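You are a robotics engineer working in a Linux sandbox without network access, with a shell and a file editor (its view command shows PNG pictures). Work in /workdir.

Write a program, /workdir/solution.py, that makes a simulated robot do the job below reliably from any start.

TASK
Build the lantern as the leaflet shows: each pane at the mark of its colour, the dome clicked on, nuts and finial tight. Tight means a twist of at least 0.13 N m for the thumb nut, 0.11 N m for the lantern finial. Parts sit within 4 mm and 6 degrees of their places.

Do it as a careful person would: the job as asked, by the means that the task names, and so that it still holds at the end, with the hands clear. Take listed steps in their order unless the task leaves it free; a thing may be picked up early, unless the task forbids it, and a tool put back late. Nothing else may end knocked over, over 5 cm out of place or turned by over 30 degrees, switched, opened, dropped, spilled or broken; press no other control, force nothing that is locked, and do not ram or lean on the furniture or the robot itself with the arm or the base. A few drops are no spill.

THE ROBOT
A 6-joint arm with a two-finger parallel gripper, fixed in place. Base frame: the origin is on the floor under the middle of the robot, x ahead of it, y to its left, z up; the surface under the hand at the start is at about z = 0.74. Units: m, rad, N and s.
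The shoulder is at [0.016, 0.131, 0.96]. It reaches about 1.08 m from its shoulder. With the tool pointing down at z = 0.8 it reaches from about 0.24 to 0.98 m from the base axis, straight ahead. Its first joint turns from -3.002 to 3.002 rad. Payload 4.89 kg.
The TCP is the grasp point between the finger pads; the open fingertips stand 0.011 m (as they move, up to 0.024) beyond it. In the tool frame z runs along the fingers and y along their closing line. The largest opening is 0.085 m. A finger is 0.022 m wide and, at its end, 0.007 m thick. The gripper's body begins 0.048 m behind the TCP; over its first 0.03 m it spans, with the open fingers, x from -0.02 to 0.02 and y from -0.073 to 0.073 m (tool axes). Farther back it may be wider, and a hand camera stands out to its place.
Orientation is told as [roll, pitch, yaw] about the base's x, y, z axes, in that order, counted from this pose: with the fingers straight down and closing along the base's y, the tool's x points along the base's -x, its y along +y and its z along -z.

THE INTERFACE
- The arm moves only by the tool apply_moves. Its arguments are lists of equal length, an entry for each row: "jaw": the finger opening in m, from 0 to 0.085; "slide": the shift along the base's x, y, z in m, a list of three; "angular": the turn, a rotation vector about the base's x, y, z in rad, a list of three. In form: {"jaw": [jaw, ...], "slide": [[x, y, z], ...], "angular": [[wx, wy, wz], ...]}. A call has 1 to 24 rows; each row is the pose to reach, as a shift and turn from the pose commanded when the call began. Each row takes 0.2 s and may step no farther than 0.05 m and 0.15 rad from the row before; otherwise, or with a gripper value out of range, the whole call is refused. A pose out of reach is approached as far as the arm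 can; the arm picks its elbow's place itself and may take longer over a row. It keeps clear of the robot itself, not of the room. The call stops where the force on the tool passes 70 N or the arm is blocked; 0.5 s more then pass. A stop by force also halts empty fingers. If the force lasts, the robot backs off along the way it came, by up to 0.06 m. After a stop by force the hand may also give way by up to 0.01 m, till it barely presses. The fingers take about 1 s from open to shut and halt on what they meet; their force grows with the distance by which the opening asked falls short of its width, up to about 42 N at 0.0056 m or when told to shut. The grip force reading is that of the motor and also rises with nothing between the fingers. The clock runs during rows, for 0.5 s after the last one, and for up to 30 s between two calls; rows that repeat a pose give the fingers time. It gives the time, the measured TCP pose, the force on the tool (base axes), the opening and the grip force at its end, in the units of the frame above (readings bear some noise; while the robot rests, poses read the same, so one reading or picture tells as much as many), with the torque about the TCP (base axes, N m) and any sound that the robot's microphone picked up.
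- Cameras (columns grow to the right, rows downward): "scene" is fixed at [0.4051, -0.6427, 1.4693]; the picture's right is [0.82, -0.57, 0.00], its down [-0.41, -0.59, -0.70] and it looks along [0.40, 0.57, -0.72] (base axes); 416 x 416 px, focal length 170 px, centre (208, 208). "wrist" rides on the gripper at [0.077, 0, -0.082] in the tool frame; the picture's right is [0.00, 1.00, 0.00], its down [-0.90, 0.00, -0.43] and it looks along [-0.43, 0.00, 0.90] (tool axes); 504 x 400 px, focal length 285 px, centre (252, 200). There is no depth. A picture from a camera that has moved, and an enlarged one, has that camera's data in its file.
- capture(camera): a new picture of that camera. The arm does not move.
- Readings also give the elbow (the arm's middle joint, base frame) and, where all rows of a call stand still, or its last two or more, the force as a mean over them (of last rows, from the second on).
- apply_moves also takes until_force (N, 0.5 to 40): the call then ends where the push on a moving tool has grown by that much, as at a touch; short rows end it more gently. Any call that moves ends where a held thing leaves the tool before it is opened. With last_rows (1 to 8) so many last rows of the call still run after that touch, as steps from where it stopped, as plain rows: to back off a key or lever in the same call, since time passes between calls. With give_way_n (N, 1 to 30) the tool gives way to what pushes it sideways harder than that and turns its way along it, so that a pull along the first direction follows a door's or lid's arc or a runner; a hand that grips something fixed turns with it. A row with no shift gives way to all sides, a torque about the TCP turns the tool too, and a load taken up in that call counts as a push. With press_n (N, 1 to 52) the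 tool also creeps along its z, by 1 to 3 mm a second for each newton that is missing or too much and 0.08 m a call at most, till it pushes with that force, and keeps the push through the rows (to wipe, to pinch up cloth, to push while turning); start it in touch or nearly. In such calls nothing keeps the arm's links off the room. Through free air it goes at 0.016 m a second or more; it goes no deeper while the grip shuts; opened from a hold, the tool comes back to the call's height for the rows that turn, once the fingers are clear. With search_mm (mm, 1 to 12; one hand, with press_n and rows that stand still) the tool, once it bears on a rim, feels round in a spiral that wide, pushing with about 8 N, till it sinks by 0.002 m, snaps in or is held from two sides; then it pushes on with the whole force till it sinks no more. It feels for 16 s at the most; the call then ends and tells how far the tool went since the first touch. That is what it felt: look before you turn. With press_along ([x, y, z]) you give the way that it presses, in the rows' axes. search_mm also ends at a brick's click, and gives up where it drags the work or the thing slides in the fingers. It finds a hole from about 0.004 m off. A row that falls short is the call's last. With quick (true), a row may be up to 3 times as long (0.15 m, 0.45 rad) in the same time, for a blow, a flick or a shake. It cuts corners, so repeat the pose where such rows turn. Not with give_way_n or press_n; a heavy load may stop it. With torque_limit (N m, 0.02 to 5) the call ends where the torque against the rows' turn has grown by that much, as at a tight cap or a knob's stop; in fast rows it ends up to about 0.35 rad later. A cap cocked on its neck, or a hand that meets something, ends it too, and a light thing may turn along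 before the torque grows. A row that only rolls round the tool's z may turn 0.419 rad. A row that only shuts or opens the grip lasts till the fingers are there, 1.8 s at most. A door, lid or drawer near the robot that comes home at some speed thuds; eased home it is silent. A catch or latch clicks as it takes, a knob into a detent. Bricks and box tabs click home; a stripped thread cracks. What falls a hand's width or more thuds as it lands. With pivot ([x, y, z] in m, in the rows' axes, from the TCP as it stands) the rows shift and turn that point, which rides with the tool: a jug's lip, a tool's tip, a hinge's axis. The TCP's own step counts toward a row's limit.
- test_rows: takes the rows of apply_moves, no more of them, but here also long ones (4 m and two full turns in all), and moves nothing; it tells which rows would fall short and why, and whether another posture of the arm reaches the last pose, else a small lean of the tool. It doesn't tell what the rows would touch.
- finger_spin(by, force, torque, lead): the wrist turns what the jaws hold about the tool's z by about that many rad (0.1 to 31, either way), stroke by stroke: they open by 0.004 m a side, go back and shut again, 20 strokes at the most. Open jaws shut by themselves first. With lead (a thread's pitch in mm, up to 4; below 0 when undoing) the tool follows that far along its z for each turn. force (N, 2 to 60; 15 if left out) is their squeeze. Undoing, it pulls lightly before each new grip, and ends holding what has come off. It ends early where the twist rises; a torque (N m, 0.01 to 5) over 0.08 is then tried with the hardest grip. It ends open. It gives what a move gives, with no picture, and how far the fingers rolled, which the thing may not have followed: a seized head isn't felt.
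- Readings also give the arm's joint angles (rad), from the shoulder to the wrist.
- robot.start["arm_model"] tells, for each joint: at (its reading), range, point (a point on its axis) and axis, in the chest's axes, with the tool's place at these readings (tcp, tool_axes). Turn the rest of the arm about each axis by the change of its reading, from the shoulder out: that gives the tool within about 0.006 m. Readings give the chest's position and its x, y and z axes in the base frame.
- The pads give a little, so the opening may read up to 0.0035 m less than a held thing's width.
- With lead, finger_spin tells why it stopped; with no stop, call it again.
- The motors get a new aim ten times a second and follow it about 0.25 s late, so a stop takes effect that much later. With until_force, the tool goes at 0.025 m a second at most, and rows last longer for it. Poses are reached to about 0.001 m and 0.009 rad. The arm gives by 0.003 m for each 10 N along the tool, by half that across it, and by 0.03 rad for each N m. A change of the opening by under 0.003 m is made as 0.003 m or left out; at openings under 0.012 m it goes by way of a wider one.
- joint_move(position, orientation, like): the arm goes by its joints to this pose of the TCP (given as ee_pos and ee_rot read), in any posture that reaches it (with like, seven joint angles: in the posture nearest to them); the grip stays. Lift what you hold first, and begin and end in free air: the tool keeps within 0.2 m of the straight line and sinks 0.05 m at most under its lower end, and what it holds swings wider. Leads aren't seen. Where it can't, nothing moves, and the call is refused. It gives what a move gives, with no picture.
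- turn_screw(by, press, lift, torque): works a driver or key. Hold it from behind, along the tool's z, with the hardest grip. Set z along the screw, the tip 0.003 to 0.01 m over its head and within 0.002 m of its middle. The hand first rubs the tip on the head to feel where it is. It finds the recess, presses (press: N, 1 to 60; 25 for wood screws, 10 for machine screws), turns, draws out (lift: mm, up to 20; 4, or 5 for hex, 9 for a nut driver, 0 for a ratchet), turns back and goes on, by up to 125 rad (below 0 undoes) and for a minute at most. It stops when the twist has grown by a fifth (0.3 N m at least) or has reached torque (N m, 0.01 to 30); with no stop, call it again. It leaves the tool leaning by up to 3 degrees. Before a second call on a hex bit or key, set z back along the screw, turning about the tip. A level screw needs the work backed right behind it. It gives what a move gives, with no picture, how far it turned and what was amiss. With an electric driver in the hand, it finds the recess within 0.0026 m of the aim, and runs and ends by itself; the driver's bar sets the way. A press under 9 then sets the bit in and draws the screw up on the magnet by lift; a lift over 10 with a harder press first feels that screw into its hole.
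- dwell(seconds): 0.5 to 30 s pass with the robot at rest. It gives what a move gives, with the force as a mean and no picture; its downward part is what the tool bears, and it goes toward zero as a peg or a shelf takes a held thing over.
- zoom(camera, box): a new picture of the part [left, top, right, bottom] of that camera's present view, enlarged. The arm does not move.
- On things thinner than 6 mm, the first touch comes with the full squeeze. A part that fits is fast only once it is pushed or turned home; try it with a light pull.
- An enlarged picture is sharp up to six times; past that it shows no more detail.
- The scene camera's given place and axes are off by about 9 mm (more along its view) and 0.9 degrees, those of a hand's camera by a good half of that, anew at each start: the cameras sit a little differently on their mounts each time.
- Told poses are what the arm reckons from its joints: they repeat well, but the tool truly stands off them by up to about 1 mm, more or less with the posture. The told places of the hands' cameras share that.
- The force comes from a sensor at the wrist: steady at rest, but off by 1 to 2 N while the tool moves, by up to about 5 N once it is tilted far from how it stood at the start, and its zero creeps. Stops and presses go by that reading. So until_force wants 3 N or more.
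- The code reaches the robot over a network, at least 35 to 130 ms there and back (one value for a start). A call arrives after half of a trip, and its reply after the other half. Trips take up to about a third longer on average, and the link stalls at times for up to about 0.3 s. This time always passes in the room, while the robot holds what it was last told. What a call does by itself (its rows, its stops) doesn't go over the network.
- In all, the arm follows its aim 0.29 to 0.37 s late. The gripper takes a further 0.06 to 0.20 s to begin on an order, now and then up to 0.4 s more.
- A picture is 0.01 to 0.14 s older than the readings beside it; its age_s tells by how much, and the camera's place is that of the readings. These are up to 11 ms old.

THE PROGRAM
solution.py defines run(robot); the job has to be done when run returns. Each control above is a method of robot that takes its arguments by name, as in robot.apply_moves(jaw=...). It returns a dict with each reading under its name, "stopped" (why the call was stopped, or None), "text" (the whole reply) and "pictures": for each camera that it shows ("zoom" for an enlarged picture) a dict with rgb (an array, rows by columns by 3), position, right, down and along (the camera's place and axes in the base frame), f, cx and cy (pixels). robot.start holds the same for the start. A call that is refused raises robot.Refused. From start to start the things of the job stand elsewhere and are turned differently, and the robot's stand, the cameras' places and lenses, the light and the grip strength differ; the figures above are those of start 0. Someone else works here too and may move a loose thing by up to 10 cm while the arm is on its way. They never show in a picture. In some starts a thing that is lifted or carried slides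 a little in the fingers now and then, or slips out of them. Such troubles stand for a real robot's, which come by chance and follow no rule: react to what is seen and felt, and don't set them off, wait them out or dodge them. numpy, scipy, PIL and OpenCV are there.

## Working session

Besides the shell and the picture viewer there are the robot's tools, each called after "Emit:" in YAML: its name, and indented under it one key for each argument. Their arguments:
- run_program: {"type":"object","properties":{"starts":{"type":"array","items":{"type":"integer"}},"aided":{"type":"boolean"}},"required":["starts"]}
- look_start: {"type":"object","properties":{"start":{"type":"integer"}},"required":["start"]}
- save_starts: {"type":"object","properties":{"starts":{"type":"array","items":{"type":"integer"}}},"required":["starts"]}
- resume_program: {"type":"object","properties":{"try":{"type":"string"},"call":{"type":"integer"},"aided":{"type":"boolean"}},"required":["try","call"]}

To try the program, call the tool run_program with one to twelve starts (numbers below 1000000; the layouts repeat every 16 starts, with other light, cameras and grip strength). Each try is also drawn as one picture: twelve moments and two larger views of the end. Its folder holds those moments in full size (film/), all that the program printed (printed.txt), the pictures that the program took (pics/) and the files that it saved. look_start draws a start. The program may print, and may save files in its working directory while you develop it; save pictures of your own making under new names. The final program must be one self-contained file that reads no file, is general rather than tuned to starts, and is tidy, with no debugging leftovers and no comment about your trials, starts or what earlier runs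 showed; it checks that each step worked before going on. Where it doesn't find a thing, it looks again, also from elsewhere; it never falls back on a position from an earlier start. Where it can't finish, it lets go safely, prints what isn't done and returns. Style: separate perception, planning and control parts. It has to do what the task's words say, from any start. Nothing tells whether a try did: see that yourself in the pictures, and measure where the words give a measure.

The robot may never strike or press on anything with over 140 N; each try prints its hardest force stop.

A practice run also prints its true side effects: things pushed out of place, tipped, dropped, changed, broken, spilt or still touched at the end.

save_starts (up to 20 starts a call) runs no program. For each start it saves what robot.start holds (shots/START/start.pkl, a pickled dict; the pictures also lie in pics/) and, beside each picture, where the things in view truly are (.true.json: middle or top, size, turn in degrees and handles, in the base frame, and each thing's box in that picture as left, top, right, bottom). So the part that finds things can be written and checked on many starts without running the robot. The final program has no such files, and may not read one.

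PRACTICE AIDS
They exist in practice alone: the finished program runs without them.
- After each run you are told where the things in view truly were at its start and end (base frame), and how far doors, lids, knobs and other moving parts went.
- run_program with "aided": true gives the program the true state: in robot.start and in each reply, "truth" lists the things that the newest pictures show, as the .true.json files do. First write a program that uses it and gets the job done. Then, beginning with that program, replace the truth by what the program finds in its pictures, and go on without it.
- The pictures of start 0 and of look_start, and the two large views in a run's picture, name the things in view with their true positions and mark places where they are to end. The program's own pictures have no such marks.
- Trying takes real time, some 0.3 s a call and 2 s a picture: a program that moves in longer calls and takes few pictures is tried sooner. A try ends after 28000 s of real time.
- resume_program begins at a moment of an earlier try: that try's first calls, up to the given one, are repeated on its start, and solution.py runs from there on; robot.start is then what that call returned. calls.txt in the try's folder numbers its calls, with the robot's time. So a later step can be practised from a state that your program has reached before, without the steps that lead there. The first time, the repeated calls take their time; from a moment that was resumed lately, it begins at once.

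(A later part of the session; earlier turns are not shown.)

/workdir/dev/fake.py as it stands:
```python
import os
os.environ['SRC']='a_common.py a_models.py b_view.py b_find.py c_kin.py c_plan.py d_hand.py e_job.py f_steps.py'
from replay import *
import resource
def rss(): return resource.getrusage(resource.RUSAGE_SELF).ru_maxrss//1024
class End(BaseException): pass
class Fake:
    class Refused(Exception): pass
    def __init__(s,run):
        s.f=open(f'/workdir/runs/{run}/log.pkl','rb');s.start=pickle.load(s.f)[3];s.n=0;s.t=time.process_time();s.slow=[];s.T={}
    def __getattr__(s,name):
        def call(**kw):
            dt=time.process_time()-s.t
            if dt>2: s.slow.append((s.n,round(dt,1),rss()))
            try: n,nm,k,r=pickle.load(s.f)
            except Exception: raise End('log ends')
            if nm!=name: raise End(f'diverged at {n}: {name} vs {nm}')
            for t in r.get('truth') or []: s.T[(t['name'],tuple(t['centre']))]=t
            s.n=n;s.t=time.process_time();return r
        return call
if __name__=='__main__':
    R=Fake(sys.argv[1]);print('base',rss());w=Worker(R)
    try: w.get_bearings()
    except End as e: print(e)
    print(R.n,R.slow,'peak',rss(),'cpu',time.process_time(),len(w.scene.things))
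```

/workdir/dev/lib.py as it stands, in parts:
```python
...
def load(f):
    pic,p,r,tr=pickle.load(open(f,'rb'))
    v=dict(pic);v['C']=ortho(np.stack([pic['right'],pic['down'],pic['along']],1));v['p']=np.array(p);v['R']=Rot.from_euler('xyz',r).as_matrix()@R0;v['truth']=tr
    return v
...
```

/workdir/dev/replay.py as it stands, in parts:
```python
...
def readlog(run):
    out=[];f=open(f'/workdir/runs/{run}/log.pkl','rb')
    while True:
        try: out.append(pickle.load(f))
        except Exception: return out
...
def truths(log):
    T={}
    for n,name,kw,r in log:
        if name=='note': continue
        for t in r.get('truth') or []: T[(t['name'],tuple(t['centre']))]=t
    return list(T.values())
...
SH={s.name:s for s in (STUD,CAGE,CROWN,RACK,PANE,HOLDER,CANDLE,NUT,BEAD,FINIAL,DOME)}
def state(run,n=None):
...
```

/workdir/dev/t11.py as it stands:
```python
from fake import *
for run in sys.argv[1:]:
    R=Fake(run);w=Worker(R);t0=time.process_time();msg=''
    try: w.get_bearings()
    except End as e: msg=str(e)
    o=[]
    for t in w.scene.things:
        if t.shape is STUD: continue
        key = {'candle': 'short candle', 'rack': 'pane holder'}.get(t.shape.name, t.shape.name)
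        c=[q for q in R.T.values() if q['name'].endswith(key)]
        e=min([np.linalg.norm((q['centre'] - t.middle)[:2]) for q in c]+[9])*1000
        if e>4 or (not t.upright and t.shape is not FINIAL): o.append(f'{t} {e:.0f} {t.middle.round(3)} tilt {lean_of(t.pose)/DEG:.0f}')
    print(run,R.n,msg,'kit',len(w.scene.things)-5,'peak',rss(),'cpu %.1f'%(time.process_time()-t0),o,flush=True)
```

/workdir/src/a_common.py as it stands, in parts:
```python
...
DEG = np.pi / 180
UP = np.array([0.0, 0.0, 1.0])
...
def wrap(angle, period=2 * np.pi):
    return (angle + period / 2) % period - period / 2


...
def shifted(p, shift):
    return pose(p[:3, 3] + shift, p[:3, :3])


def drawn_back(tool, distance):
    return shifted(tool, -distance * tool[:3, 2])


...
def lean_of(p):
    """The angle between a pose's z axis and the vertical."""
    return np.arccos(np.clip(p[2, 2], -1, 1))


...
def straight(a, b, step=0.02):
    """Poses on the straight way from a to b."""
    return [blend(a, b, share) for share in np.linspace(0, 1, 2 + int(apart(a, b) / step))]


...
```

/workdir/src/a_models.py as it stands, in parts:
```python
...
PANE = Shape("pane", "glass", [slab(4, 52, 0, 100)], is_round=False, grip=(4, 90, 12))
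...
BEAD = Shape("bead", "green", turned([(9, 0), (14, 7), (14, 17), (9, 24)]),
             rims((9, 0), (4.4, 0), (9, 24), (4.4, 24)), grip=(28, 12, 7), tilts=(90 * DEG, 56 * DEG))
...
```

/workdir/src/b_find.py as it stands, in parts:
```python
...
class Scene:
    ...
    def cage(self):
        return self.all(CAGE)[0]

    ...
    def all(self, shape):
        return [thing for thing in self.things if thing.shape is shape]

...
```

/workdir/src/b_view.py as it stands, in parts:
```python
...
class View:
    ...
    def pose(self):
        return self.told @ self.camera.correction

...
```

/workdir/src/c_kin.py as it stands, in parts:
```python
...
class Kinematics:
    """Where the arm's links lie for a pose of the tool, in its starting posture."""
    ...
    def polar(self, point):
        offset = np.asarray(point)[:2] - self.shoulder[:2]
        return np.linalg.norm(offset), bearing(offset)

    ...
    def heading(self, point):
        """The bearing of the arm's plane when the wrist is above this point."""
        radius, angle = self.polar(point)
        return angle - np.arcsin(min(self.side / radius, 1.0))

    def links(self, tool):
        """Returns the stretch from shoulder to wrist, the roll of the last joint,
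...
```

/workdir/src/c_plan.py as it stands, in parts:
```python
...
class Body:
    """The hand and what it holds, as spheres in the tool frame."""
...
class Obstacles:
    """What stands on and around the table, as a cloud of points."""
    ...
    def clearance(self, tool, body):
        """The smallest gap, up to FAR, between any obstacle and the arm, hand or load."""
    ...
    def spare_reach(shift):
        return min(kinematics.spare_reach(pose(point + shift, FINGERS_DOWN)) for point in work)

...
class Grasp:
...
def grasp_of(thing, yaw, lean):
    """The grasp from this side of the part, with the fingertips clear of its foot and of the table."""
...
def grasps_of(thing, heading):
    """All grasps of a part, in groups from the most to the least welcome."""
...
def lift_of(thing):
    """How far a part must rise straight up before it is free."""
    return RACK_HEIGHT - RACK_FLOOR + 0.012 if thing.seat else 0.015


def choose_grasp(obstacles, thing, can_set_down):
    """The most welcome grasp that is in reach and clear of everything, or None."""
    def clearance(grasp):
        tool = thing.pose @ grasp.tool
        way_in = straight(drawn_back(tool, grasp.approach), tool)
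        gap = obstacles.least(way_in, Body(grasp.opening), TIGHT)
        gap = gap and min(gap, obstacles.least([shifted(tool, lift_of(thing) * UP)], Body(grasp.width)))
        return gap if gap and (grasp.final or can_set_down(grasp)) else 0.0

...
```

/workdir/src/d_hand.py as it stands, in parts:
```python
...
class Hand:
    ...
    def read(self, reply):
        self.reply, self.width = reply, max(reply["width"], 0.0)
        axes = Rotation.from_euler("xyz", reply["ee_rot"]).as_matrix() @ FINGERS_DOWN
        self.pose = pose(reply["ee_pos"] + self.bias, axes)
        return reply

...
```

```bash
cd /workdir/dev && python3 - <<'EOF'
s=open('t11.py').read()
s=s.replace("except End as e: msg=str(e)","except (End,Trouble) as e: msg=str(e)")
open('t11.py','w').write(s)
EOF
ls ../runs | tail -60 | tr '\n' ' '; cat replay.py; cat trace.py; cat rec.py; cat tail.py; cat nospin.py; cat x1.py; cat t6.py; df -h /workdir | tail -1
```

```text
002_start1 003_start3 004_start3 005_start3 006_start3 006_start5 006_start8 007_start3 008_start0 008_start11 008_start12 008_start15 008_start2 008_start4 008_start7 008_start9 009_start0 010_start17 010_start19 010_start26 010_start28 010_start31 011_start4 012_start4 013_start4 014_start4 015_start4 016_start4 017_start4 018_start4 019_start4 020_start4 021_start4 022_start2 022_start20 023_start16 023_start17 023_start19 023_start26 023_start27 023_start31 024_start16 025_start31 026_start31 027_start16 028_start27 029_start31 030_start32 030_start37 030_start38 030_start39 030_start40 030_start41 030_start44 030_start45 030_start46 030_start47 import pickle,sys,time,glob,os
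exec(''.join(open('/workdir/src/'+f).read() for f in os.environ.get('SRC','a_common.py a_models.py b_view.py b_find.py c_kin.py c_plan.py d_hand.py').split()))
np.set_printoptions(precision=4,suppress=True,linewidth=170)
def readlog(run):
    out=[];f=open(f'/workdir/runs/{run}/log.pkl','rb')
    while True:
        try: out.append(pickle.load(f))
        except Exception: return out
def getviews(log,cam):
    V=[];w=0.085
    for n,name,kw,r in log:
        if name=='note': continue
        w=r.get('width',w)
        if name in('capture','zoom') and kw['camera']=='wrist':
            v=View(r['pictures']['zoom' if name=='zoom' else 'wrist'],cam,w);v.n=n;v.name=name;V.append(v)
    return V
def truths(log):
    T={}
    for n,name,kw,r in log:
        if name=='note': continue
        for t in r.get('truth') or []: T[(t['name'],tuple(t['centre']))]=t
    return list(T.values())
def draw(view,edges,sc=1,reach=3,gamma=1.3):
    im=(255*(view.rgb/255.)**(1/gamma)).astype(np.uint8);im=cv2.resize(im,None,fx=sc,fy=sc,interpolation=cv2.INTER_CUBIC)
    for e in edges:
        if e.view is not view or not len(e.points): continue
        px,ok=e.measure(reach);ex=view.project(e.points)
        for p,o,x in zip(px,ok,ex):
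            cv2.circle(im,tuple((x*sc-.5).round().astype(int).tolist()),1,(255,255,255) if o else (255,0,255),-1)
            if o and np.linalg.norm(p-x)>1.2: cv2.circle(im,tuple((p*sc-.5).round().astype(int).tolist()),1,(255,0,0),-1)
    return im
def show(ims,cols,name='v'):
    H=max(i.shape[0] for i in ims);W=max(i.shape[1] for i in ims)
    ims=[np.pad(i,((0,H-i.shape[0]),(0,W-i.shape[1]),(0,0))) for i in ims]
    while len(ims)%cols: ims.append(ims[0]*0)
    cv2.imwrite(f'/workdir/dev/{name}.png',np.vstack([np.hstack(ims[i:i+cols]) for i in range(0,len(ims),cols)])[:,:,::-1])
import gzip
SH={s.name:s for s in (STUD,CAGE,CROWN,RACK,PANE,HOLDER,CANDLE,NUT,BEAD,FINIAL,DOME)}
def state(run,n=None):
    fs=sorted(glob.glob(f'/workdir/runs/{run}/state_*.pkl'),key=lambda f:int(f.split('_')[-1][:-4]))
    if n is not None: fs=[f for f in fs if int(f.split('_')[-1][:-4])<=n][-1:]
    d=pickle.load(gzip.open(fs[0]));cam=Camera();cam.__dict__.update(d['camera']);sc=Scene(d['height'])
    sc.things=[Thing(SH[n],p,c) for n,p,c,_ in d['things']]
    for t,e in zip(sc.things,d['things']): t.seat=None if e[3] is None else sc.things[e[3]]
    sc.held=None if d['held'] is None else sc.things[d['held']];sc.hold=d['hold']
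    sc.floor=FloorMap([],sc.height);sc.floor.__dict__.update(d['floor'])
    return cam,sc
def floorim(floor,things):
    im=np.zeros(floor.bare.shape+(3,),np.uint8);im[floor.bare]=(40,70,130);im[floor.covered]=(200,160,40);im[(floor.shown>0)&~floor.bare&~floor.covered]=80
    for s in [s for f in things for s in f.solids]+[floor.leaflet]:
        if len(s): cv2.polylines(im,[cv2.convexHull(floor.cells(s)[:,::-1].astype(np.int32))],True,(255,0,0))
    c=np.clip(floor.cells(floor.walls),0,len(im)-1);im[c[:,0],c[:,1]]=255
    return im[400:890,250:830][::-1,::-1].copy()
_LOG = open('trace.txt', 'w')
def _p(*a): print(f'[{_N[0]}]', *a, file=_LOG, flush=True)
def _mm(v): return np.round(np.asarray(v) * 1000, 1)
def _d(a, b): return f'{_mm(b[:3,3]-a[:3,3])} r{np.round(np.degrees(rotation_vector(b[:3,:3]@a[:3,:3].T)),1)}'
def _save(w, label):
    import gzip
    _pk.dump(_state(w), gzip.open(f'state_{_N[0]}.pkl', 'wb', 1)); _p(f'--- t={w.hand.reply["time_s"]:.0f} {label}')
_wrap(None, 'persist', before=lambda w, step, *a: _save(w, str([(k, n) for k, (n, f) in enumerate(STEPS) if f is step])))
_wrap(Worker, 'get_bearings', after=lambda r, w: _p('KIT', len(w.scene.things) - 5, 'of 20'))
_wrap(None, 'fit_thing', after=lambda r, views, t, *a: _p('  refit', t, _d(t.pose, r.pose), f'{r.share:.2f} {r.count}'))
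_wrap(None, 'fit_in_hand', after=lambda r, v, s, hold, *a: _p('  hold', s.name, _d(hold, inverse(v.tool) @ r.pose), f'{r.share:.2f} {r.count} w{v.opening*1000:.1f}'))
_wrap(None, 'choose_grasp', after=lambda r, o, t, *a: r and _p('  grasp', t, t.position.round(3), f'lean {r.lean/DEG:.0f} w {r.width*1000:.0f}'))
_wrap(Worker, 'lower', after=lambda r, w, *a, **k: _p('  lower', _mm(r), w.hand.force))
def _stop(r, h, *a, **k):
    if r and 'changed by as much' not in r: _p('    stop:', r[:90], h.force)
    if h.heard: _p('    heard', h.heard)
_wrap(Hand, 'call', after=_stop)
_init = Trouble.__init__
def _ti(s, *a): _p('TROUBLE', *a); _init(s, *a)
Trouble.__init__ = _ti
_FIT = open('fits.pkl', 'wb')
def _fit(name, r, view): _pk.dump((_N[0], name, r.pose, dict(view.camera.__dict__)), _FIT); _FIT.flush()
_wrap(None, 'fit_thing', after=lambda r, views, t, *a: _fit(t.shape.name, r, views[0]))
_wrap(None, 'fit_in_hand', after=lambda r, v, s, *a: _fit(s.name, r, v))
def _truth_hold(r, w, **k):
    th = w.scene.held; key = {'candle': 'short candle'}.get(th.shape.name, th.shape.name)
    mid = transform(w.hand.pose @ w.scene.hold, th.shape.height / 2 * UP)
    c = [t for t in _T.get('now', []) if t['name'].endswith(key)]
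    if c:
        t = min(c, key=lambda t: np.linalg.norm(t['centre'] - mid))
        _p('     true-held', _mm(w.hand.pose[:3, :3].T @ (t['centre'] - mid)), 'tilt', t['tilt'], 'yaw', round(wrap(t['yaw'] * DEG - bearing((w.hand.pose @ w.scene.hold)[:3, 0]), np.pi / 2) / DEG, 1))
_wrap(Worker, 'check_hold', after=_truth_hold)

_wrap(Scene, 'shows', after=lambda r, s, t, v: _p('  shows', t, r))
_wrap(Hand, 'spin', after=lambda r, h, *a: _p('  spin', r, h.reply['fingers rolled'], h.reply['stopped'], _mm(h.pose[:3, 3]), h.reply['ft_torque']))
_wrap(Hand, 'press', after=lambda r, h, *a, **k: _p('  press', a, k, repr(r), _mm(h.pose[:3, 3]), h.force))

def _truth_all(r, w, *a):
    for t in w.scene.things:
        if t.shape is STUD: continue
        key = {'candle': 'short candle', 'rack': 'pane holder'}.get(t.shape.name, t.shape.name)
        c = [q for q in _T.get('all', {}).values() if q['name'].endswith(key)]
        if c and min(np.linalg.norm((q['centre'] - t.middle)[:2]) for q in c) > 0.006: _p('  WRONG', t, t.middle.round(3))
_wrap(Worker, 'get_bearings', after=_truth_all)
_wrap(Worker, 'search', before=lambda w, t: _p('  SEARCH', t), after=lambda r, w, t: _p('  found', t, t.position.round(3), 'upright', t.upright))
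_wrap(None, 'choose_pinch', after=lambda r, k, s, shift: _p('  DRAG', _mm(shift), r and r.lean / DEG))
_wrap(Worker, 'close_on', after=lambda r, w, t, g: t.shape is CAGE and _p('  post width', w.hand.width))


import pickle as _pk, time as _tm, os as _os, traceback as _tb
np.set_printoptions(precision=4, suppress=True, linewidth=170)
_N = [0]; _T = {}
class _Rec:
    def __init__(s, robot):
        s._r = robot; s.start = robot.start; s.Refused = robot.Refused
        s._f = open('log.pkl', 'wb'); s._put('start', {}, robot.start)
    def _put(s, name, kw, r):
        _pk.dump((_N[0], name, kw, r), s._f); s._f.flush()
        if r.get('truth'): _T['now'] = r['truth']; _T.setdefault('all', {}).update({(t['name'], tuple(t['centre'])): t for t in r['truth']})
    def __getattr__(s, name):
        fn = getattr(s._r, name)
        def call(**kw):
            r = fn(**kw); _N[0] += 1; s._put(name, kw, r); return r
        return call
_SH = {s.name: s for s in (STUD, CAGE, CROWN, RACK, PANE, HOLDER, CANDLE, NUT, BEAD, FINIAL, DOME)}
def _state(w):
    sc = w.scene; ix = lambda t: None if t is None else sc.things.index(t)
    fl = None if sc.floor is None else dict(sc.floor.__dict__)
    return dict(things=[(t.shape.name, t.pose, t.colour, ix(t.seat)) for t in sc.things], held=ix(sc.held), hold=sc.hold,
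                height=sc.height, floor=fl, camera=dict(w.camera.__dict__), bias=w.hand.bias, jaw=w.hand.jaw, reply=w.hand.reply, n=_N[0], grasp=w.grasp and dict(w.grasp.__dict__))
def _restore(w, d):
    sc = w.scene; sc.things = [Thing(_SH[n], p, c) for n, p, c, _ in d['things']]
    for t, e in zip(sc.things, d['things']): t.seat = None if e[3] is None else sc.things[e[3]]
    sc.held = None if d['held'] is None else sc.things[d['held']]; sc.hold = d['hold']; sc.height = d['height']
    sc.floor = FloorMap([], sc.height); sc.floor.__dict__.update(d['floor'] or {}); w.camera.__dict__.update(d['camera'])
    w.grasp = d.get('grasp') and Grasp(**d['grasp'])
    w.hand.bias = d['bias']; w.hand.jaw = d['jaw']; w.hand.read(d['reply']); _N[0] = d['n']
def _save(w, label):
    import gzip
    _pk.dump(_state(w), gzip.open(f'state_{_N[0]}.pkl', 'wb', 1)); print(f'--- [{_N[0]}] t={w.hand.reply["time_s"]:.0f} {label}')
def _resumed(robot, run, n):
    import gzip
    first = _pk.load(open(f'/workdir/runs/{run}/log.pkl', 'rb'))[3]; robot.start = first
    robot._f.seek(0); robot._f.truncate(); robot._put('start', {}, first)
    w = Worker(robot); _restore(w, _pk.load(gzip.open(f'/workdir/runs/{run}/state_{n}.pkl'))); return w
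def _wrap(cls, name, before=None, after=None):
    holder = cls if cls is not None else None
    fn = getattr(cls, name) if cls is not None else globals()[name]
    def f(*a, **k):
        if before: before(*a, **k)
        r = fn(*a, **k)
        if after: after(r, *a, **k)
        return r
    setattr(cls, name, f) if cls is not None else globals().__setitem__(name, f)
_run = run
def run(robot):
    try: _run(_Rec(robot)); _p('END')
    except Exception: _p(''.join(l for l in _tb.format_exc().splitlines(True) if not l.startswith('    '))[-700:]); print('exception')

def screw_on(worker, shape, stud, seat_height, torque):
    part = next_part(worker, shape)
    worker.fetch(part)
    worker.place(stud, spun(on_axis(stud, STUD.height - THREAD_ENTRY)), THREAD_ENTRY + MM, 2.7 * MM)
    worker.let_go(stud)
def _drop_step(shape, colour, k, h):
    done = [False]
    def step(worker):
        part = next_part(worker, shape, colour); worker.fetch(part)
        if not done[0]:
            done[0] = True
            hand = worker.hand
            worker.travel(pose(np.array(k) + (worker.scene.height + h) * UP - transform(pose(axes=tool_axes(0.4)), worker.scene.hold[:3, 3]), tool_axes(0.4)))
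            hand.set_jaw(hand.width + 0.02); hand.set_jaw(0.0); _p('DROPPED', hand.heard)
            raise Trouble('forced drop')
        worker.set_down()
    return step
def run(robot):
    worker = _resumed(robot, '023_start31', 60)
    for shape, colour, k, h in ((PANE, 'blue', (0.40, 0.55, 0), 0.13), (CANDLE, None, (0.62, 0.2, 0), 0.12), (NUT, None, (0.55, -0.1, 0), 0.15), (BEAD, None, (0.68, -0.08, 0), 0.15), (HOLDER, None, (0.45, 0.12, 0), 0.1)):
        try: persist(worker, _drop_step(shape, colour, k, h), 3)
        except Trouble: _p('FAILED', shape.name); worker.retire()
    _save(worker, 'end')
from replay import *
cam,sc=state('023_start16',222);K=Kinematics(readlog('023_start16')[0][3])
for t in sc.all(PANE):
    if t.seat.shape is not RACK: continue
    print(t,t.position,K.polar(t.position)[0],'rel yaw',wrap(t.yaw-K.heading(t.position))/DEG);o=Obstacles(K,sc,[t])
    for grp in grasps_of(t,K.heading(t.position)):
        out=[]
        for g in grp:
            tool=t.pose@g.tool;way=straight(drawn_back(tool,g.approach),tool)+[shifted(tool,lift_of(t)*UP)]
            sp=min(K.spare_reach(p) for p in way)
            if sp>-0.01: out.append((round(g.lean/DEG),round(g.width*1000),round(sp*1000),round(K.links(tool)[1],1),round(1000*min(o.clearance(p,Body(g.opening)) for p in way),1)))
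        print('  ',str(out).replace('np.float64',''))
/dev/vda        252G  3.8G   78G   5% /
```

```bash
cd /workdir/dev && timeout 560 python3 t11.py $(ls ../runs | grep -E '^030') 2>&1 | cut -c1-400
```

```text
030_start32 68  kit 20 peak 219 cpu 8.7 ['finial 9 [ 0.84  -0.017  0.758] tilt 0']
030_start37 51  kit 20 peak 224 cpu 7.0 []
030_start38 47 log ends kit 12 peak 226 cpu 8.2 []
030_start39 51 the arm stopped short (None) kit 0 peak 230 cpu 5.9 []
030_start40 45  kit 20 peak 230 cpu 6.0 ['rack 9000 [0.541 0.478 0.755] tilt 0', 'rack 9000 [0.728 0.603 0.755] tilt 0', 'finial 9000 [ 0.924 -0.082  0.752] tilt 90', 'thumb nut 129 [ 0.776 -0.191  0.752] tilt 0']
030_start41 64  kit 20 peak 230 cpu 12.1 []
030_start44 47 log ends kit 0 peak 230 cpu 6.1 []
030_start45 72  kit 20 peak 230 cpu 8.2 []
030_start46 49 log ends kit 0 peak 230 cpu 7.2 []
030_start47 54  kit 20 peak 230 cpu 5.5 []
```

```bash
cd /workdir/dev && cat t_calls.py t_ov.py t_show.py tr.sh; for s in 32 39 40 47; do echo == $s; head -30 ../runs/030_start$s/trace.txt | cut -c1-200; done
```

```text
from replay import *
log=readlog(sys.argv[1]);a,b=int(sys.argv[2]),int(sys.argv[3])
for n,name,kw,r in log:
    if a<=n<=b and name!='start':
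        if name in('zoom','capture'): print(n,name);continue
        k={k:v for k,v in kw.items() if k not in('jaw','slide','angular')}
        s=f"{len(kw['jaw'])}r jaw{kw['jaw'][-1]*1000:.0f} {np.round(np.array(kw['slide'][-1])*1000,1)}" if 'jaw' in kw else name
        extra=[l for l in r['text'].split('\n') if l.split(':')[0] not in ('time_s','ee_pos','ee_rot','ft_force','mean force','ft_torque','width','gripper_force','joint angles','elbow','chest position','chest axes',"joints allow a turn about the tool's z of")]
        print(n,s,k or '',np.round(np.array(r['ee_pos'])*1000,1),'F',r['ft_force'],'T',r['ft_torque'],'w%.1f'%(r['width']*1000),' '.join(extra)[:int(sys.argv[4]) if len(sys.argv)>4 else 40])
# overlay: t_ov.py run n,n,n [scale] [cols]  -> draws logged model outlines
from replay import *
run=sys.argv[1];ns=eval(sys.argv[2]);sc=float(sys.argv[3]) if len(sys.argv)>3 else 1;cols=int(sys.argv[4]) if len(sys.argv)>4 else 3
log=readlog(run);f=open(f'/workdir/runs/{run}/fits.pkl','rb');F={}
while True:
    try: n,name,P,camd=pickle.load(f);F.setdefault(n,[]).append((name,P,camd))
    except Exception: break
cam=Camera();cam.__dict__.update(list(F.values())[-1][0][2]);V={v.n:v for v in getviews(log,cam)};ims=[]
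for n in ns:
    v=V[n];E=[]
    for name,P,_ in F.get(n,[])[-1:]:
        c=v.clear(finger_margin=1.0*MM)
        E+=mark_edges(v,P,c) if name=='cage' else [outline_edges(v,SH[name],P,None).within(c),crease_edges(v,SH[name],P).within(c)]
    im=draw(v,E,sc);cv2.putText(im,str(n),(3,12),0,.45,(255,255,255),1);ims.append(im)
show(ims,cols)
from replay import *
run=sys.argv[1];log=readlog(run);cam=Camera();V=getviews(log,cam)
sel=eval(sys.argv[2]);sc=float(sys.argv[3]);cols=int(sys.argv[4])
ims=[]
for v in (V[sel] if isinstance(sel,slice) else [v for v in V if v.n in sel]):
    im=cv2.resize(v.rgb.astype(np.uint8),None,fx=sc,fy=sc,interpolation=cv2.INTER_AREA);cv2.putText(im,str(v.n),(3,12),0,.45,(255,255,255),1);ims.append(im)
show(ims,cols);print(len(V))
#!/bin/bash
# short trace of the last batch: tr.sh [pattern] [run prefix]
cd /workdir/runs; P=${2:-$(ls | tail -1 | cut -d_ -f1)}
for d in ${P}*; do echo "== $d: $(grep -- '---' $d/trace.txt | tail -1)"; grep -E "${1:-TROUBLE|END|Error|stop:|False|heard  [^s]|WRONG|SEARCH|found|DRAG|KIT [01]|lean [1-9].*w [^2]}" $d/trace.txt | cut -c1-170 | grep -v 'spin False' | head -${3:-25}; done
== 32
[0] --- t=0 []
[66]   refit rack [-0.1 -0.4  0. ] r[0. 0. 0.] 1.00 131
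[68]   refit rack [-3.  -1.8  0. ] r[0.  0.  0.2] 1.00 135
[68] KIT 20 of 20
[68]   WRONG finial [ 0.84  -0.017  0.758]
[68] --- t=162 [(0, 'cage')]
[68] --- t=162 [(1, 'candle holder')]
[68]   grasp candle holder [0.892 0.35  0.74 ] lean 0 w 32
[71]   refit candle holder [0.2 0.2 0. ] r[0. 0. 0.] 0.87 393
[78]   hold candle holder [0.4 0.1 0.1] r[ 0.  -0.1  0. ] 0.90 455 w30.4
[78]      true-held [-0.   0.6  0.7] tilt 0 yaw 16.0
[81]   refit cage [0.  0.2 0. ] r[0.  0.  0.1] 0.85 204
[83]   hold candle holder [-0.3  0.   0.3] r[-0.  -0.1  0. ] 0.89 446 w30.4
[83]      true-held [0.4 0.3 0.5] tilt 0 yaw 16.1
[86]   lower 0.6 [0.2 0.  0.8]
[89]   refit candle holder [-0.3  0.4  0. ] r[0. 0. 0.] 0.95 466
[89]   shows candle holder True
[89] --- t=194 [(2, 'candle')]
[89]   grasp candle [0.875 0.406 0.74 ] lean 0 w 20
[92]   refit candle [ 0.3 -0.2  0. ] r[0. 0. 0.] 0.93 233
[98]   hold candle [-0.3 -0.   0. ] r[-0.  -0.3 -0. ] 0.74 249 w20.3
[98]      true-held [ 0.8  0.  -0.4] tilt 0 yaw 15.4
[101]   refit cage [-0.1 -0.3  0. ] r[ 0.  0. -0.] 0.83 253
[103]   hold candle [-0.3  0.   0. ] r[-0.  -0.3  0. ] 0.81 272 w20.3
[103]      true-held [ 0.5 -0.1 -0.2] tilt 0 yaw 16.1
[106]   lower -0.1 [0.3 0.6 1. ]
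[109]   refit candle [-0.5 -0.5  0. ] r[0. 0. 0.] 0.94 196
[109]   shows candle True
[109] --- t=226 [(3, 'pane 1')]
[109]   grasp blue pane [0.534 0.555 0.748] lean 0 w 4
== 39
[0] --- t=0 []
[60]   refit rack [-0.6  0.3  0. ] r[ 0.   0.  -0.2] 1.00 131
[62]   refit rack [-0.9  0.9  0. ] r[ 0.   0.  -0.1] 1.00 132
[62] KIT 20 of 20
[62] --- t=153 [(0, 'cage')]
[62] --- t=153 [(1, 'candle holder')]
[62]   grasp candle holder [0.781 0.159 0.741] lean 0 w 32
[65]   refit candle holder [0.3 0.2 0. ] r[0. 0. 0.] 0.97 444
[71]   hold candle holder [ 0.4 -0.2 -0. ] r[ 0.  -0.2 -0. ] 0.87 517 w31.9
[71]      true-held [0.3 0.2 1.3] tilt 0 yaw 18.4
[74]   refit cage [ 0.2 -0.   0. ] r[ 0.   0.  -0.1] 0.85 187
[76]   hold candle holder [-0.1 -0.   0.1] r[ 0.  -0.2  0. ] 0.95 564 w31.9
[76]      true-held [1.  0.2 0.9] tilt 0 yaw 21.9
[80]   lower 0.3 [ 0.2 -0.2  0.5]
[83]   refit candle holder [-0.3 -0.4  0. ] r[0. 0. 0.] 0.96 485
[83]   shows candle holder True
[83] --- t=191 [(2, 'candle')]
[83]   grasp candle [ 0.782 -0.433  0.741] lean 0 w 20
[86]   refit candle [ 0.4 -0.1  0. ] r[0. 0. 0.] 0.99 267
[92]   hold candle [-0.3 -0.2  0. ] r[ 0.  -0.1 -0. ] 0.85 262 w20.0
[92]      true-held [ 1.4 -0.1  1.3] tilt 0 yaw 35.1
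[96]   refit cage [-0.3 -0.2  0. ] r[0.  0.  0.1] 0.84 242
[98]   hold candle [-0. -0.  0.] r[ 0.  0. -0.] 0.90 278 w20.0
[98]      true-held [ 1.2 -0.   0.4] tilt 1 yaw 35.0
[102]   lower -0.0 [0.1 0.1 0.4]
[105]   refit candle [-1.   0.3  0. ] r[0. 0. 0.] 1.00 214
[105]   shows candle True
[105] --- t=234 [(3, 'pane 1')]
[105]   grasp blue pane [0.572 0.301 0.749] lean 0 w 4
[108]   refit rack [ 0.9 -0.8  0. ] r[0.  0.  0.1] 1.00 105
== 40
[0] --- t=0 []
[43]   refit rack [-0.8 -0.3  0. ] r[ 0.   0.  -0.1] 1.00 132
[45]   refit rack [-0.8 -0.6  0. ] r[ 0.   0.  -0.1] 1.00 131
[45] KIT 20 of 20
[45]   WRONG thumb nut [ 0.776 -0.191  0.752]
[45] --- t=77 [(0, 'cage')]
[45] --- t=77 [(1, 'candle holder')]
[45]   grasp candle holder [0.879 0.296 0.74 ] lean 0 w 32
[48]   refit candle holder [ 0.3 -0.   0. ] r[0. 0. 0.] 0.96 442
[54]   hold candle holder [0.9 0.5 0. ] r[ 0.  -0.1  0. ] 0.92 501 w31.0
[54]      true-held [ 0.6 -1.3  0.4] tilt 0 yaw -6.9
[57]   refit cage [0.1 0.1 0. ] r[0.  0.  0.1] 0.87 226
[59]   hold candle holder [-0.   0.   0.1] r[ 0. -0.  0.] 0.90 491 w31.0
[59]      true-held [ 0.3 -1.9  1.1] tilt 0 yaw -4.2
[63]   lower 0.3 [-0.1 -0.1  0.7]
[66]   refit candle holder [-0.2  0.5  0. ] r[0. 0. 0.] 0.95 475
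[66]   shows candle holder True
[66] --- t=114 [(2, 'candle')]
[66]   grasp candle [0.609 0.221 0.74 ] lean 0 w 20
[69]   refit candle [0.5 0.  0. ] r[0. 0. 0.] 1.00 245
[75]   hold candle [-0.1  0.5  0. ] r[ 0.  -0.3  0. ] 0.98 298 w20.5
[75]      true-held [ 0.7 -1.5  0.4] tilt 0 yaw -4.0
[78]   refit cage [-0.2  0.2  0. ] r[ 0.  0. -0.] 0.84 266
[80]   hold candle [-0.1  0.   0. ] r[ 0.  -0.2 -0. ] 0.97 294 w20.5
[80]      true-held [ 0.5 -0.9  0.7] tilt 0 yaw -4.5
[84]   lower 0.3 [-0.6  0.3  0.2]
[87]   refit candle [-0.2  0.4  0. ] r[0. 0. 0.] 0.99 210
[87]   shows candle True
[87] --- t=149 [(3, 'pane 1')]
[87]   grasp blue pane [0.532 0.443 0.748] lean 0 w 4
== 47
[0] --- t=0 []
[52]   refit rack [-0.6 -0.2  0. ] r[0. 0. 0.] 1.00 129
[54]   refit rack [ 0.2 -0.2  0. ] r[0.  0.  0.3] 1.00 132
[54] KIT 20 of 20
[54] --- t=126 [(0, 'cage')]
[54]   DRAG [-28.6 -18.4   0. ] 45.0
[57]   refit cage [-0.9 -0.3  0. ] r[0. 0. 0.] 0.66 100
[63]   post width 0.022
[69]   refit cage [0.1 4.7 0. ] r[0.  0.  3.2] 0.82 296
[69] --- t=156 [(1, 'candle holder')]
[69]   grasp candle holder [0.81  0.647 0.74 ] lean 30 w 32
[73]   refit candle holder [0.4 0.4 0. ] r[0. 0. 0.] 0.98 423
[79]   hold candle holder [0.5 0.1 0.1] r[ 0. -0. -0.] 0.95 662 w31.2
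[79]      true-held [-0.4 -0.7  0.5] tilt 0 yaw 22.3
[83]   hold candle holder [-0.4  0.   0.3] r[ 0. -0.  0.] 0.95 660 w31.2
[83]      true-held [ 1.  -0.2  0.1] tilt 0 yaw 21.9
[87]   lower 0.5 [-1.7 -0.4  1.4]
[89]   grasp candle holder [0.41  0.606 0.74 ] lean 0 w 32
[92]   refit candle holder [-0.  -0.5  0. ] r[0. 0. 0.] 0.93 460
[97]   hold candle holder [0.1 0.1 0. ] r[0. 0. 0.] 0.91 497 w31.2
[97]      true-held [ 0.5 -0.2  0.1] tilt 0 yaw -22.6
[100]   refit cage [-0.2  0.8  0. ] r[0.  0.  0.1] 0.87 226
[102]   hold candle holder [-0.2  0.   0.1] r[ 0.  -0.1  0. ] 0.88 477 w31.2
[102]      true-held [ 0.1 -0.9 -0.3] tilt 0 yaw -22.2
[106]   lower 0.2 [-0.9 -0.2  0.7]
[109]   refit candle holder [ 0.6 -0.3  0. ] r[0. 0. 0.] 0.94 465
[109]   shows candle holder True
[109] --- t=223 [(2, 'candle')]
[109]   grasp candle [0.76  0.321 0.74 ] lean 0 w 20
[112]   refit candle [0.4 0.1 0. ] r[0. 0. 0.] 0.85 115
```

```bash
cd /workdir/dev && python3 - <<'EOF'
from replay import *
for run in ('030_start40','030_start32'):
    log=readlog(run)
    print(run)
    T=truths([e for e in log if e[0]<=70])
    for t in T:
        if 'finial' in t['name'] or 'nut' in t['name']: print('  ',t['name'],t['centre'],t.get('tilt'),t.get('yaw'))
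    T=truths(log)
    print([ (t['name'],t['centre']) for t in T if 'nut' in t['name'] and t['centre'][2]<0.76][:10])
EOF
grep -n -E "finial|TROUBLE|SEARCH|found" ../runs/030_start32/trace.txt | cut -c1-160; grep -n -E "finial|grasp thumb|TROUBLE|SEARCH|found" ../runs/030_start40/trace.txt | cut -c1-160
```

```text
030_start40
   thumb nut [0.518, -0.077, 0.751] 0 27.0
   thumb nut [0.679, -0.105, 0.751] 0 69.0
   thumb nut [0.627, -0.103, 0.751] 0 104.0
[('thumb nut', [0.518, -0.077, 0.751]), ('thumb nut', [0.679, -0.105, 0.751]), ('thumb nut', [0.627, -0.103, 0.751]), ('thumb nut', [0.519, -0.076, 0.752]), ('thumb nut', [0.628, -0.102, 0.752]), ('thumb nut', [0.68, -0.104, 0.752]), ('thumb nut', [0.776, -0.192, 0.751]), ('thumb nut', [0.775, -0.192, 0.752])]
030_start32
   thumb nut [0.564, 0.049, 0.751] 0 30.0
   thumb nut [0.606, -0.144, 0.751] 0 -13.0
   thumb nut [0.733, -0.005, 0.751] 0 25.0
   thumb nut [0.627, -0.104, 0.751] 0 175.0
   lantern finial [0.831, -0.016, 0.752] 90 -177.0
[('thumb nut', [0.564, 0.049, 0.751]), ('thumb nut', [0.606, -0.144, 0.751]), ('thumb nut', [0.733, -0.005, 0.751]), ('thumb nut', [0.627, -0.104, 0.751]), ('thumb nut', [0.564, 0.049, 0.752]), ('thumb nut', [0.606, -0.144, 0.752]), ('thumb nut', [0.628, -0.104, 0.752]), ('thumb nut', [0.733, -0.005, 0.752])]
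5:[68]   WRONG finial [ 0.84  -0.017  0.758]
182:[479]   SEARCH bead
183:[488]   found bead [ 0.557 -0.037  0.74 ] upright True
194:[509] --- t=996 [(18, 'finial')]
195:[509]   grasp finial [ 0.84  -0.017  0.74 ] lean 0 w 24
196:[512]   refit finial [ 9.2  0.1 12. ] r[-125.9    3.   125.9] 0.98 226
197:[512]   grasp finial [ 0.849 -0.017  0.752] lean 45 w 24
198:[514]   refit finial [-1.7  0.2  0. ] r[ 0.  0. -0.] 0.91 268
199:[521]   hold finial [-0.6  0.1  0.1] r[-0.   0.1 -0. ] 0.85 335 w23.9
201:[524]   hold finial [-1.3 -0.   1.9] r[0.  0.2 0. ] 1.00 392 w23.9
204:[529]   grasp finial [ 0.798 -0.13   0.74 ] lean 0 w 24
205:[532]   refit finial [-0.1  0.4  0. ] r[0. 0. 0.] 0.89 228
206:[539]   hold finial [0.1 0.2 0. ] r[ 0. -0.  0.] 0.87 277 w23.6
209:[544]   hold finial [-0.1 -0.   0.1] r[-0. -0. -0.] 0.86 274 w23.6
117:[314]   grasp thumb nut [ 0.519 -0.076  0.74 ] lean 0 w 20
126:[333]   grasp thumb nut [ 0.627 -0.102  0.74 ] lean 0 w 20
135:[352]   grasp thumb nut [ 0.68  -0.103  0.74 ] lean 0 w 20
144:[371]   grasp thumb nut [ 0.776 -0.191  0.74 ] lean 0 w 20
182:[457] --- t=878 [(18, 'finial')]
183:[457]   grasp finial [ 0.911 -0.094  0.752] lean 90 w 24
184:[459]   refit finial [0.8 0.4 0. ] r[0.  0.  0.9] 1.00 207
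185:[466]   hold finial [-0.5  0.6 -0. ] r[ 0.   0.1 -0. ] 0.99 270 w24.1
186:[469]   hold finial [ 0.   0.  -0.1] r[-0.  0. -0.] 0.99 269 w24.1
188:[475]   grasp finial [ 0.649 -0.275  0.752] lean 45 w 24
189:[478]   refit finial [-3.4  7.6  4.4] r[-24.9   1.9  -0.5] 0.99 204
190:[478]   grasp finial [ 0.646 -0.267  0.757] lean 70 w 24
191:[480]   refit finial [0. 0. 0.] r[-0.   0.   0.1] 0.95 198
192:[486]   hold finial [0.6 0.5 0.1] r[ 0.  -0.1 -0. ] 0.88 232 w24.1
193:[489]   hold finial [-0.1 -0.   0.2] r[-0.  -0.2 -0. ] 0.94 248 w24.1
195:[495]   grasp finial [ 0.649 -0.275  0.74 ] lean 0 w 24
196:[498]   refit finial [-0.2  0.3  0. ] r[0. 0. 0.] 0.97 251
197:[503]   hold finial [ 0.4  0.5 -0. ] r[-0.  0. -0.] 0.96 289 w23.8
199:[509]   hold finial [ 0.  -0.  -0.1] r[ 0. -0.  0.] 0.97 296 w23.8
```

```bash
cd /workdir/dev && tail -22 ../runs/030_start39/trace.txt | cut -c1-170; cat > t12.py <<'EOF'
from replay import *
run,n,name=sys.argv[1],int(sys.argv[2]),sys.argv[3]
cam,sc=state(run,n);K=Kinematics(readlog(run)[0][3])
print('cage',sc.cage.position)
for t in sc.all(SH[name]):
    if t.root is sc.cage: continue
    print(t,t.position,K.polar(t.position)[0],'rel yaw',wrap(t.yaw-K.heading(t.position))/DEG);o=Obstacles(K,sc,[t])
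    for grp in grasps_of(t,K.heading(t.position)):
        out=[]
        for g in grp:
            tool=t.pose@g.tool;way=straight(drawn_back(tool,g.approach),tool)+[shifted(tool,lift_of(t)*UP)]
            sp=min(K.spare_reach(p) for p in way)
            if sp>-0.01: out.append((round(g.lean/DEG),round(g.width*1000),round(sp*1000),round(K.links(tool)[1],1),round(1000*min(o.clearance(p,Body(g.opening)) for p in way),1)))
        out.sort(key=lambda e:-e[4])
        print('  ',str(out[:6]).replace('np.float64',''))
EOF
python3 t12.py 030_start39 415 bead; python3 t12.py 030_start47 214 pane; tail -12 ../runs/030_start47/trace.txt | cut -c1-170
```

```text
[386]   hold dome [ 0.2  0.  -0.2] r[0.  0.1 0. ] 0.67 183 w21.5
[386]      true-held [0.6 0.6 0.1] tilt 0 yaw -8.1
[389]   lower -0.2 [ 0.8 -0.8 -3.1]
[391]   grasp dome [ 0.757 -0.061  0.741] lean 0 w 22
[394]   refit dome [0.4 0.3 0. ] r[0. 0. 0.] 0.77 220
[401]   hold dome [-0.8 -0.1 -0. ] r[ 0. -0.  0.] 0.72 203 w21.5
[401]      true-held [0.9 0.8 0.1] tilt 0 yaw 37.0
[404]   refit crown [-0.1  0.9  0. ] r[0.  0.  0.2] 0.84 133
[406]   hold dome [ 0.9 -0.1 -0.6] r[-0.   0.4 -0. ] 0.70 198 w21.5
[406]      true-held [-0.   0.2  0.7] tilt 0 yaw 37.4
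[410]   lower 1.4 [ 0.1 -1.  -2.6]
[411]     heard  snap
[412]   press (35,) {} ' snap' [610.   24.8 966.3] [ 2.77 -0.32  2.74]
[415]   refit dome [-0.7 -0.5  0. ] r[0. 0. 0.] 0.59 174
[415]   shows dome True
[415] --- t=894 [(17, 'bead')]
[415] TROUBLE no grasp reaches the bead
[415] TROUBLE no grasp reaches the bead
[415] TROUBLE no grasp reaches the bead
[415] TROUBLE no grasp reaches the bead
[415] TROUBLE no grasp reaches the bead
[416] END
cage [0.6107 0.0242 0.741 ]
bead [0.8601 0.0346 0.7487] 0.8009514677380996 rel yaw -138.574960799689
   [(45, 28, 172, (0.8), (-7.1)), (45, 28, 172, (-2.4), (-21.5))]
   [(30, 28, 222, (0.8), (-19.2)), (30, 28, 222, (-2.4), (-23.2)), (60, 28, 108, (-2.4), (-50.7)), (60, 28, 108, (0.7), (-50.7))]
   []
cage [0.734  0.4358 0.7399]
green pane [0.5203 0.818  0.7479] 0.9386622698123583 rel yaw -34.81466734467974
   []
   [(15, 52, 17, (-0.6), (40.0)), (15, 4, 14, (1.0), (40.0)), (15, 4, 14, (-2.1), (40.0)), (15, 52, 17, (2.5), (40.0))]
   [(30, 52, 58, (-0.6), (40.0)), (30, 4, 56, (1.0), (40.0)), (30, 4, 56, (-2.1), (40.0)), (30, 52, 58, (2.5), (40.0))]
   [(40, 52, 78, (-0.6), (40.0)), (40, 4, 78, (1.0), (40.0)), (40, 4, 78, (-2.1), (40.0)), (40, 52, 78, (2.5), (40.0))]
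   [(50, 52, 90, (-0.5), (40.0)), (50, 4, 95, (1.0), (40.0)), (50, 4, 95, (-2.2), (40.0)), (50, 52, 90, (2.6), (40.0))]
   [(60, 52, 89, (-0.5), (40.0)), (60, 52, 89, (2.7), (40.0)), (60, 4, 102, (0.9), (1.9)), (60, 4, 102, (-2.2), (1.9))]
blue pane [0.735  0.8326 0.7479] 1.071901272962201 rel yaw 128.7038168645935
   []
   []
   []
   []
   []
   [(60, 4, -7, (0.5), (-28.9)), (60, 4, -7, (-2.6), (-28.9))]
yellow pane [0.7256 0.7612 0.7479] 1.0112275223019247 rel yaw 131.27056570915678
   []
   []
   [(30, 4, 2, (0.7), (21.0)), (30, 4, 2, (-2.4), (21.0))]
   [(40, 4, 28, (0.7), (15.6)), (40, 4, 28, (-2.4), (15.6))]
   [(50, 4, 46, (0.7), (10.6)), (50, 4, 46, (-2.5), (10.6))]
   [(60, 4, 51, (0.6), (-22.9)), (60, 4, 51, (-2.6), (-22.9))]
red pane [0.7162 0.6898 0.7479] 0.9521333229878004 rel yaw 134.14813755193867
   []
   [(15, 4, 9, (0.8), (35.6)), (15, 4, 9, (-2.3), (35.6)), (15, 52, -6, (-0.8), (5.5)), (15, 52, -6, (2.3), (5.5))]
   [(30, 4, 58, (-2.3), (34.9)), (30, 4, 58, (0.8), (29.9)), (30, 52, 27, (-0.8), (5.4)), (30, 52, 27, (2.3), (5.4))]
   [(40, 4, 84, (-2.4), (34.9)), (40, 4, 84, (0.8), (7.5)), (40, 52, 43, (-0.8), (5.5)), (40, 52, 43, (2.3), (5.5))]
   [(50, 4, 103, (-2.4), (22.1)), (50, 52, 53, (-0.7), (5.5)), (50, 52, 53, (2.4), (5.5)), (50, 4, 103, (0.7), (-13.1))]
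   [(60, 52, 51, (-0.7), (5.5)), (60, 52, 51, (2.5), (5.5)), (60, 4, 108, (-2.5), (-17.0)), (60, 4, 108, (0.6), (-20.9))]
[201]      true-held [-1.6  0.4 -1. ] tilt 0 yaw 0.1
[204]   refit cage [ 0.1 -0.3  0. ] r[ 0.  0. -0.] 0.82 220
[205]      true-held [-1.7 -0.5 -1.1] tilt 0 yaw 0.3
[210]   lower -0.9 [-0.9  5.2  1.6]
[214]   shows red pane True
[214] --- t=429 [(7, 'pane 5')]
[214] TROUBLE no grasp reaches the blue pane
[215] TROUBLE no grasp reaches the blue pane
[215] TROUBLE no grasp reaches the blue pane
[215] TROUBLE no grasp reaches the blue pane
[215] TROUBLE no grasp reaches the blue pane
[216] END
```

Emit:
look_start:
  start: 39

```text
time_s: 0.0
ee_pos: [0.4261, 0.2576, 1.0915]
ee_rot: [0.0, -0.002, 0.002]
ft_force: [0.0, 0.0, 0.0]
ft_torque: [0.0, 0.0, 0.0]
width: 0.0853
gripper_force: 0.0
joint angles: [0.309, -0.148, 0.0, 1.838, 1.693, 1.571, 0.309]
elbow: [-0.0019, -0.0121, 1.3801]
chest position: [-0.0001, 0.0001, 0.9602]
chest axes: [[1.0, 0.0, 0.0], [0.0, 1.0, 0.0], [0.0, 0.0, 1.0]]
pictures: runs/031_start39/pics/000_scene.png, runs/031_start39/pics/000_wrist.png
```

View /workdir/runs/031_start39/pics/000_scene.png

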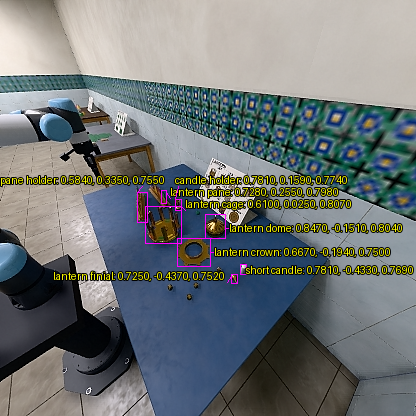

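```bash
cd /workdir/dev && grep -n "bead" ../runs/030_start39/trace.txt | head; ls ../runs/030_start39 ../runs/030_start47 | head -40; python3 - <<'EOF'
from replay import *
log=readlog('030_start39')
print([(t['name'],t['centre'],t['tilt'],t['yaw']) for t in truths(log) if 'bead' in t['name']])
cam,sc=state('030_start39',415)
b=sc.all(BEAD)[0];print(b.pose,lean_of(b.pose)/DEG)
EOF
ls ../shots | head -30 | tr '\n' ' '
```

```text
160:[415] --- t=894 [(17, 'bead')]
161:[415] TROUBLE no grasp reaches the bead
162:[415] TROUBLE no grasp reaches the bead
163:[415] TROUBLE no grasp reaches the bead
164:[415] TROUBLE no grasp reaches the bead
165:[415] TROUBLE no grasp reaches the bead
../runs/030_start39:
calls.txt
film
film.png
fits.pkl
log.pkl
pics
printed.txt
solution.py
state_0.pkl
state_105.pkl
state_126.pkl
state_146.pkl
state_168.pkl
state_188.pkl
state_208.pkl
state_230.pkl
state_253.pkl
state_274.pkl
state_295.pkl
state_314.pkl
state_335.pkl
state_353.pkl
state_372.pkl
state_415.pkl
state_62.pkl
state_83.pkl
trace.txt

../runs/030_start47:
calls.txt
film
film.png
fits.pkl
log.pkl
pics
printed.txt
solution.py
state_0.pkl
state_109.pkl
[('lantern bead', [0.853, 0.029, 0.752], 0, 44.0)]
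[[-0.4621  0.563  -0.6851  0.8601]
 [-0.3148 -0.8264 -0.4668  0.0346]
 [-0.829   0.      0.5592  0.7487]
 [ 0.      0.      0.      1.    ]] 56.0
0 1 10 11 12 13 14 15 2 3 4 5 6 7 8 9 
```

```bash
cd /workdir/dev && cat > t13.py <<'EOF'
from replay import *
cam,sc=state('030_start47',214);K=Kinematics(readlog('030_start47')[0][3])
t=[p for p in sc.all(PANE) if p.colour=='blue' and p.root is not sc.cage][0]
sc.things=[p for p in sc.things if p is t or p.shape is not PANE]
o=Obstacles(K,sc,[t])
for yaw in (0,np.pi,np.pi/2,-np.pi/2):
  for lean in (50,60,70,80,90,-50,-60,-70,-80,-90):
    g=grasp_of(t,yaw,lean*DEG)
    tool=t.pose@g.tool;way=straight(drawn_back(tool,g.approach),tool)+[shifted(tool,lift_of(t)*UP)]
    sp=[K.spare_reach(p) for p in way]
    if min(sp)>-0.04: print(round(yaw/DEG),lean,'spare',np.round(np.array(sp)*1000),'roll',round(K.links(tool)[1],1),'clear',round(1000*min(o.clearance(p,Body(g.opening)) for p in way),1))
cam,sc=state('030_start39',415);K=Kinematics(readlog('030_start39')[0][3])
b=sc.all(BEAD)[0];b.pose=pose([.853,.029,sc.height]);o=Obstacles(K,sc,[b]);g=choose_grasp(o,b,lambda g:True);print(g.lean,o.clearance(b.pose@g.tool,Body(g.opening)))
import json
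for s in range(16):
    d=pickle.load(open(f'/workdir/shots/{s}/start.pkl','rb'));Ks=Kinematics(d)
    T=[]
    for f in glob.glob(f'/workdir/shots/{s}/pics/*.true.json'):
        j=json.load(open(f));T+=j if isinstance(j,list) else j.get('things',[])
    print(s,sorted({round(Ks.polar(t['centre'])[0],2) for t in T if t['name'].endswith('pane')}))
EOF
python3 t13.py
```

```text
90 -50 spare [ 16.   7.  -3. -12. -12.] roll -2.5 clear 10.4
90 -60 spare [26. 15.  4. -7. -5.] roll -2.6 clear -28.9
90 -70 spare [ 20.   8.  -3. -15. -11.] roll -2.8 clear -59.4
90 -80 spare [ -2. -14. -26. -37. -31.] roll -2.9 clear -53.0
-90 50 spare [ 16.   7.  -3. -12. -12.] roll 0.6 clear 10.4
-90 60 spare [26. 15.  4. -7. -5.] roll 0.5 clear -28.9
-90 70 spare [ 20.   8.  -3. -15. -11.] roll 0.4 clear -59.4
-90 80 spare [ -2. -14. -26. -37. -31.] roll 0.2 clear -53.0
0.2617993877991494 0.007511498559051963
0 [np.float64(0.69), np.float64(0.73), np.float64(0.78), np.float64(0.97), np.float64(0.99), np.float64(1.01), np.float64(1.04)]
1 [np.float64(0.76), np.float64(0.8), np.float64(0.84), np.float64(0.86), np.float64(0.89), np.float64(0.91), np.float64(0.97), np.float64(1.03)]
2 [np.float64(0.6), np.float64(0.65), np.float64(0.7), np.float64(0.76), np.float64(0.85), np.float64(0.86)]
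3 [np.float64(0.74), np.float64(0.79), np.float64(0.84), np.float64(0.9), np.float64(0.96), np.float64(1.02)]
4 [np.float64(0.73), np.float64(0.77), np.float64(0.82), np.float64(0.86), np.float64(0.87), np.float64(0.88), np.float64(0.9)]
5 [np.float64(0.6), np.float64(0.63), np.float64(0.66), np.float64(0.7), np.float64(0.79), np.float64(0.83), np.float64(0.88), np.float64(0.93)]
6 [np.float64(0.66), np.float64(0.73), np.float64(0.8), np.float64(0.86), np.float64(0.92), np.float64(0.98)]
7 [np.float64(0.54), np.float64(0.59), np.float64(0.65), np.float64(0.71), np.float64(0.75), np.float64(0.78), np.float64(0.82)]
8 [np.float64(0.59), np.float64(0.65), np.float64(0.71), np.float64(0.77), np.float64(0.81), np.float64(0.87), np.float64(0.93), np.float64(0.99)]
9 [np.float64(0.65), np.float64(0.7), np.float64(0.75), np.float64(0.81), np.float64(0.83), np.float64(0.86), np.float64(0.9), np.float64(0.94)]
10 [np.float64(0.7), np.float64(0.73), np.float64(0.77), np.float64(0.81), np.float64(0.83), np.float64(0.86), np.float64(0.9), np.float64(0.95)]
11 [np.float64(0.62), np.float64(0.69), np.float64(0.99), np.float64(1.06)]
12 [np.float64(0.69), np.float64(0.73), np.float64(0.74), np.float64(0.79), np.float64(0.84), np.float64(0.89)]
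13 [np.float64(0.67), np.float64(0.71), np.float64(0.76), np.float64(0.81), np.float64(0.82), np.float64(0.87), np.float64(0.92)]
14 [np.float64(0.63), np.float64(0.66), np.float64(0.7), np.float64(0.74), np.float64(0.76), np.float64(0.79), np.float64(0.84), np.float64(0.88)]
15 [np.float64(0.81), np.float64(0.85), np.float64(0.89), np.float64(0.94)]
```

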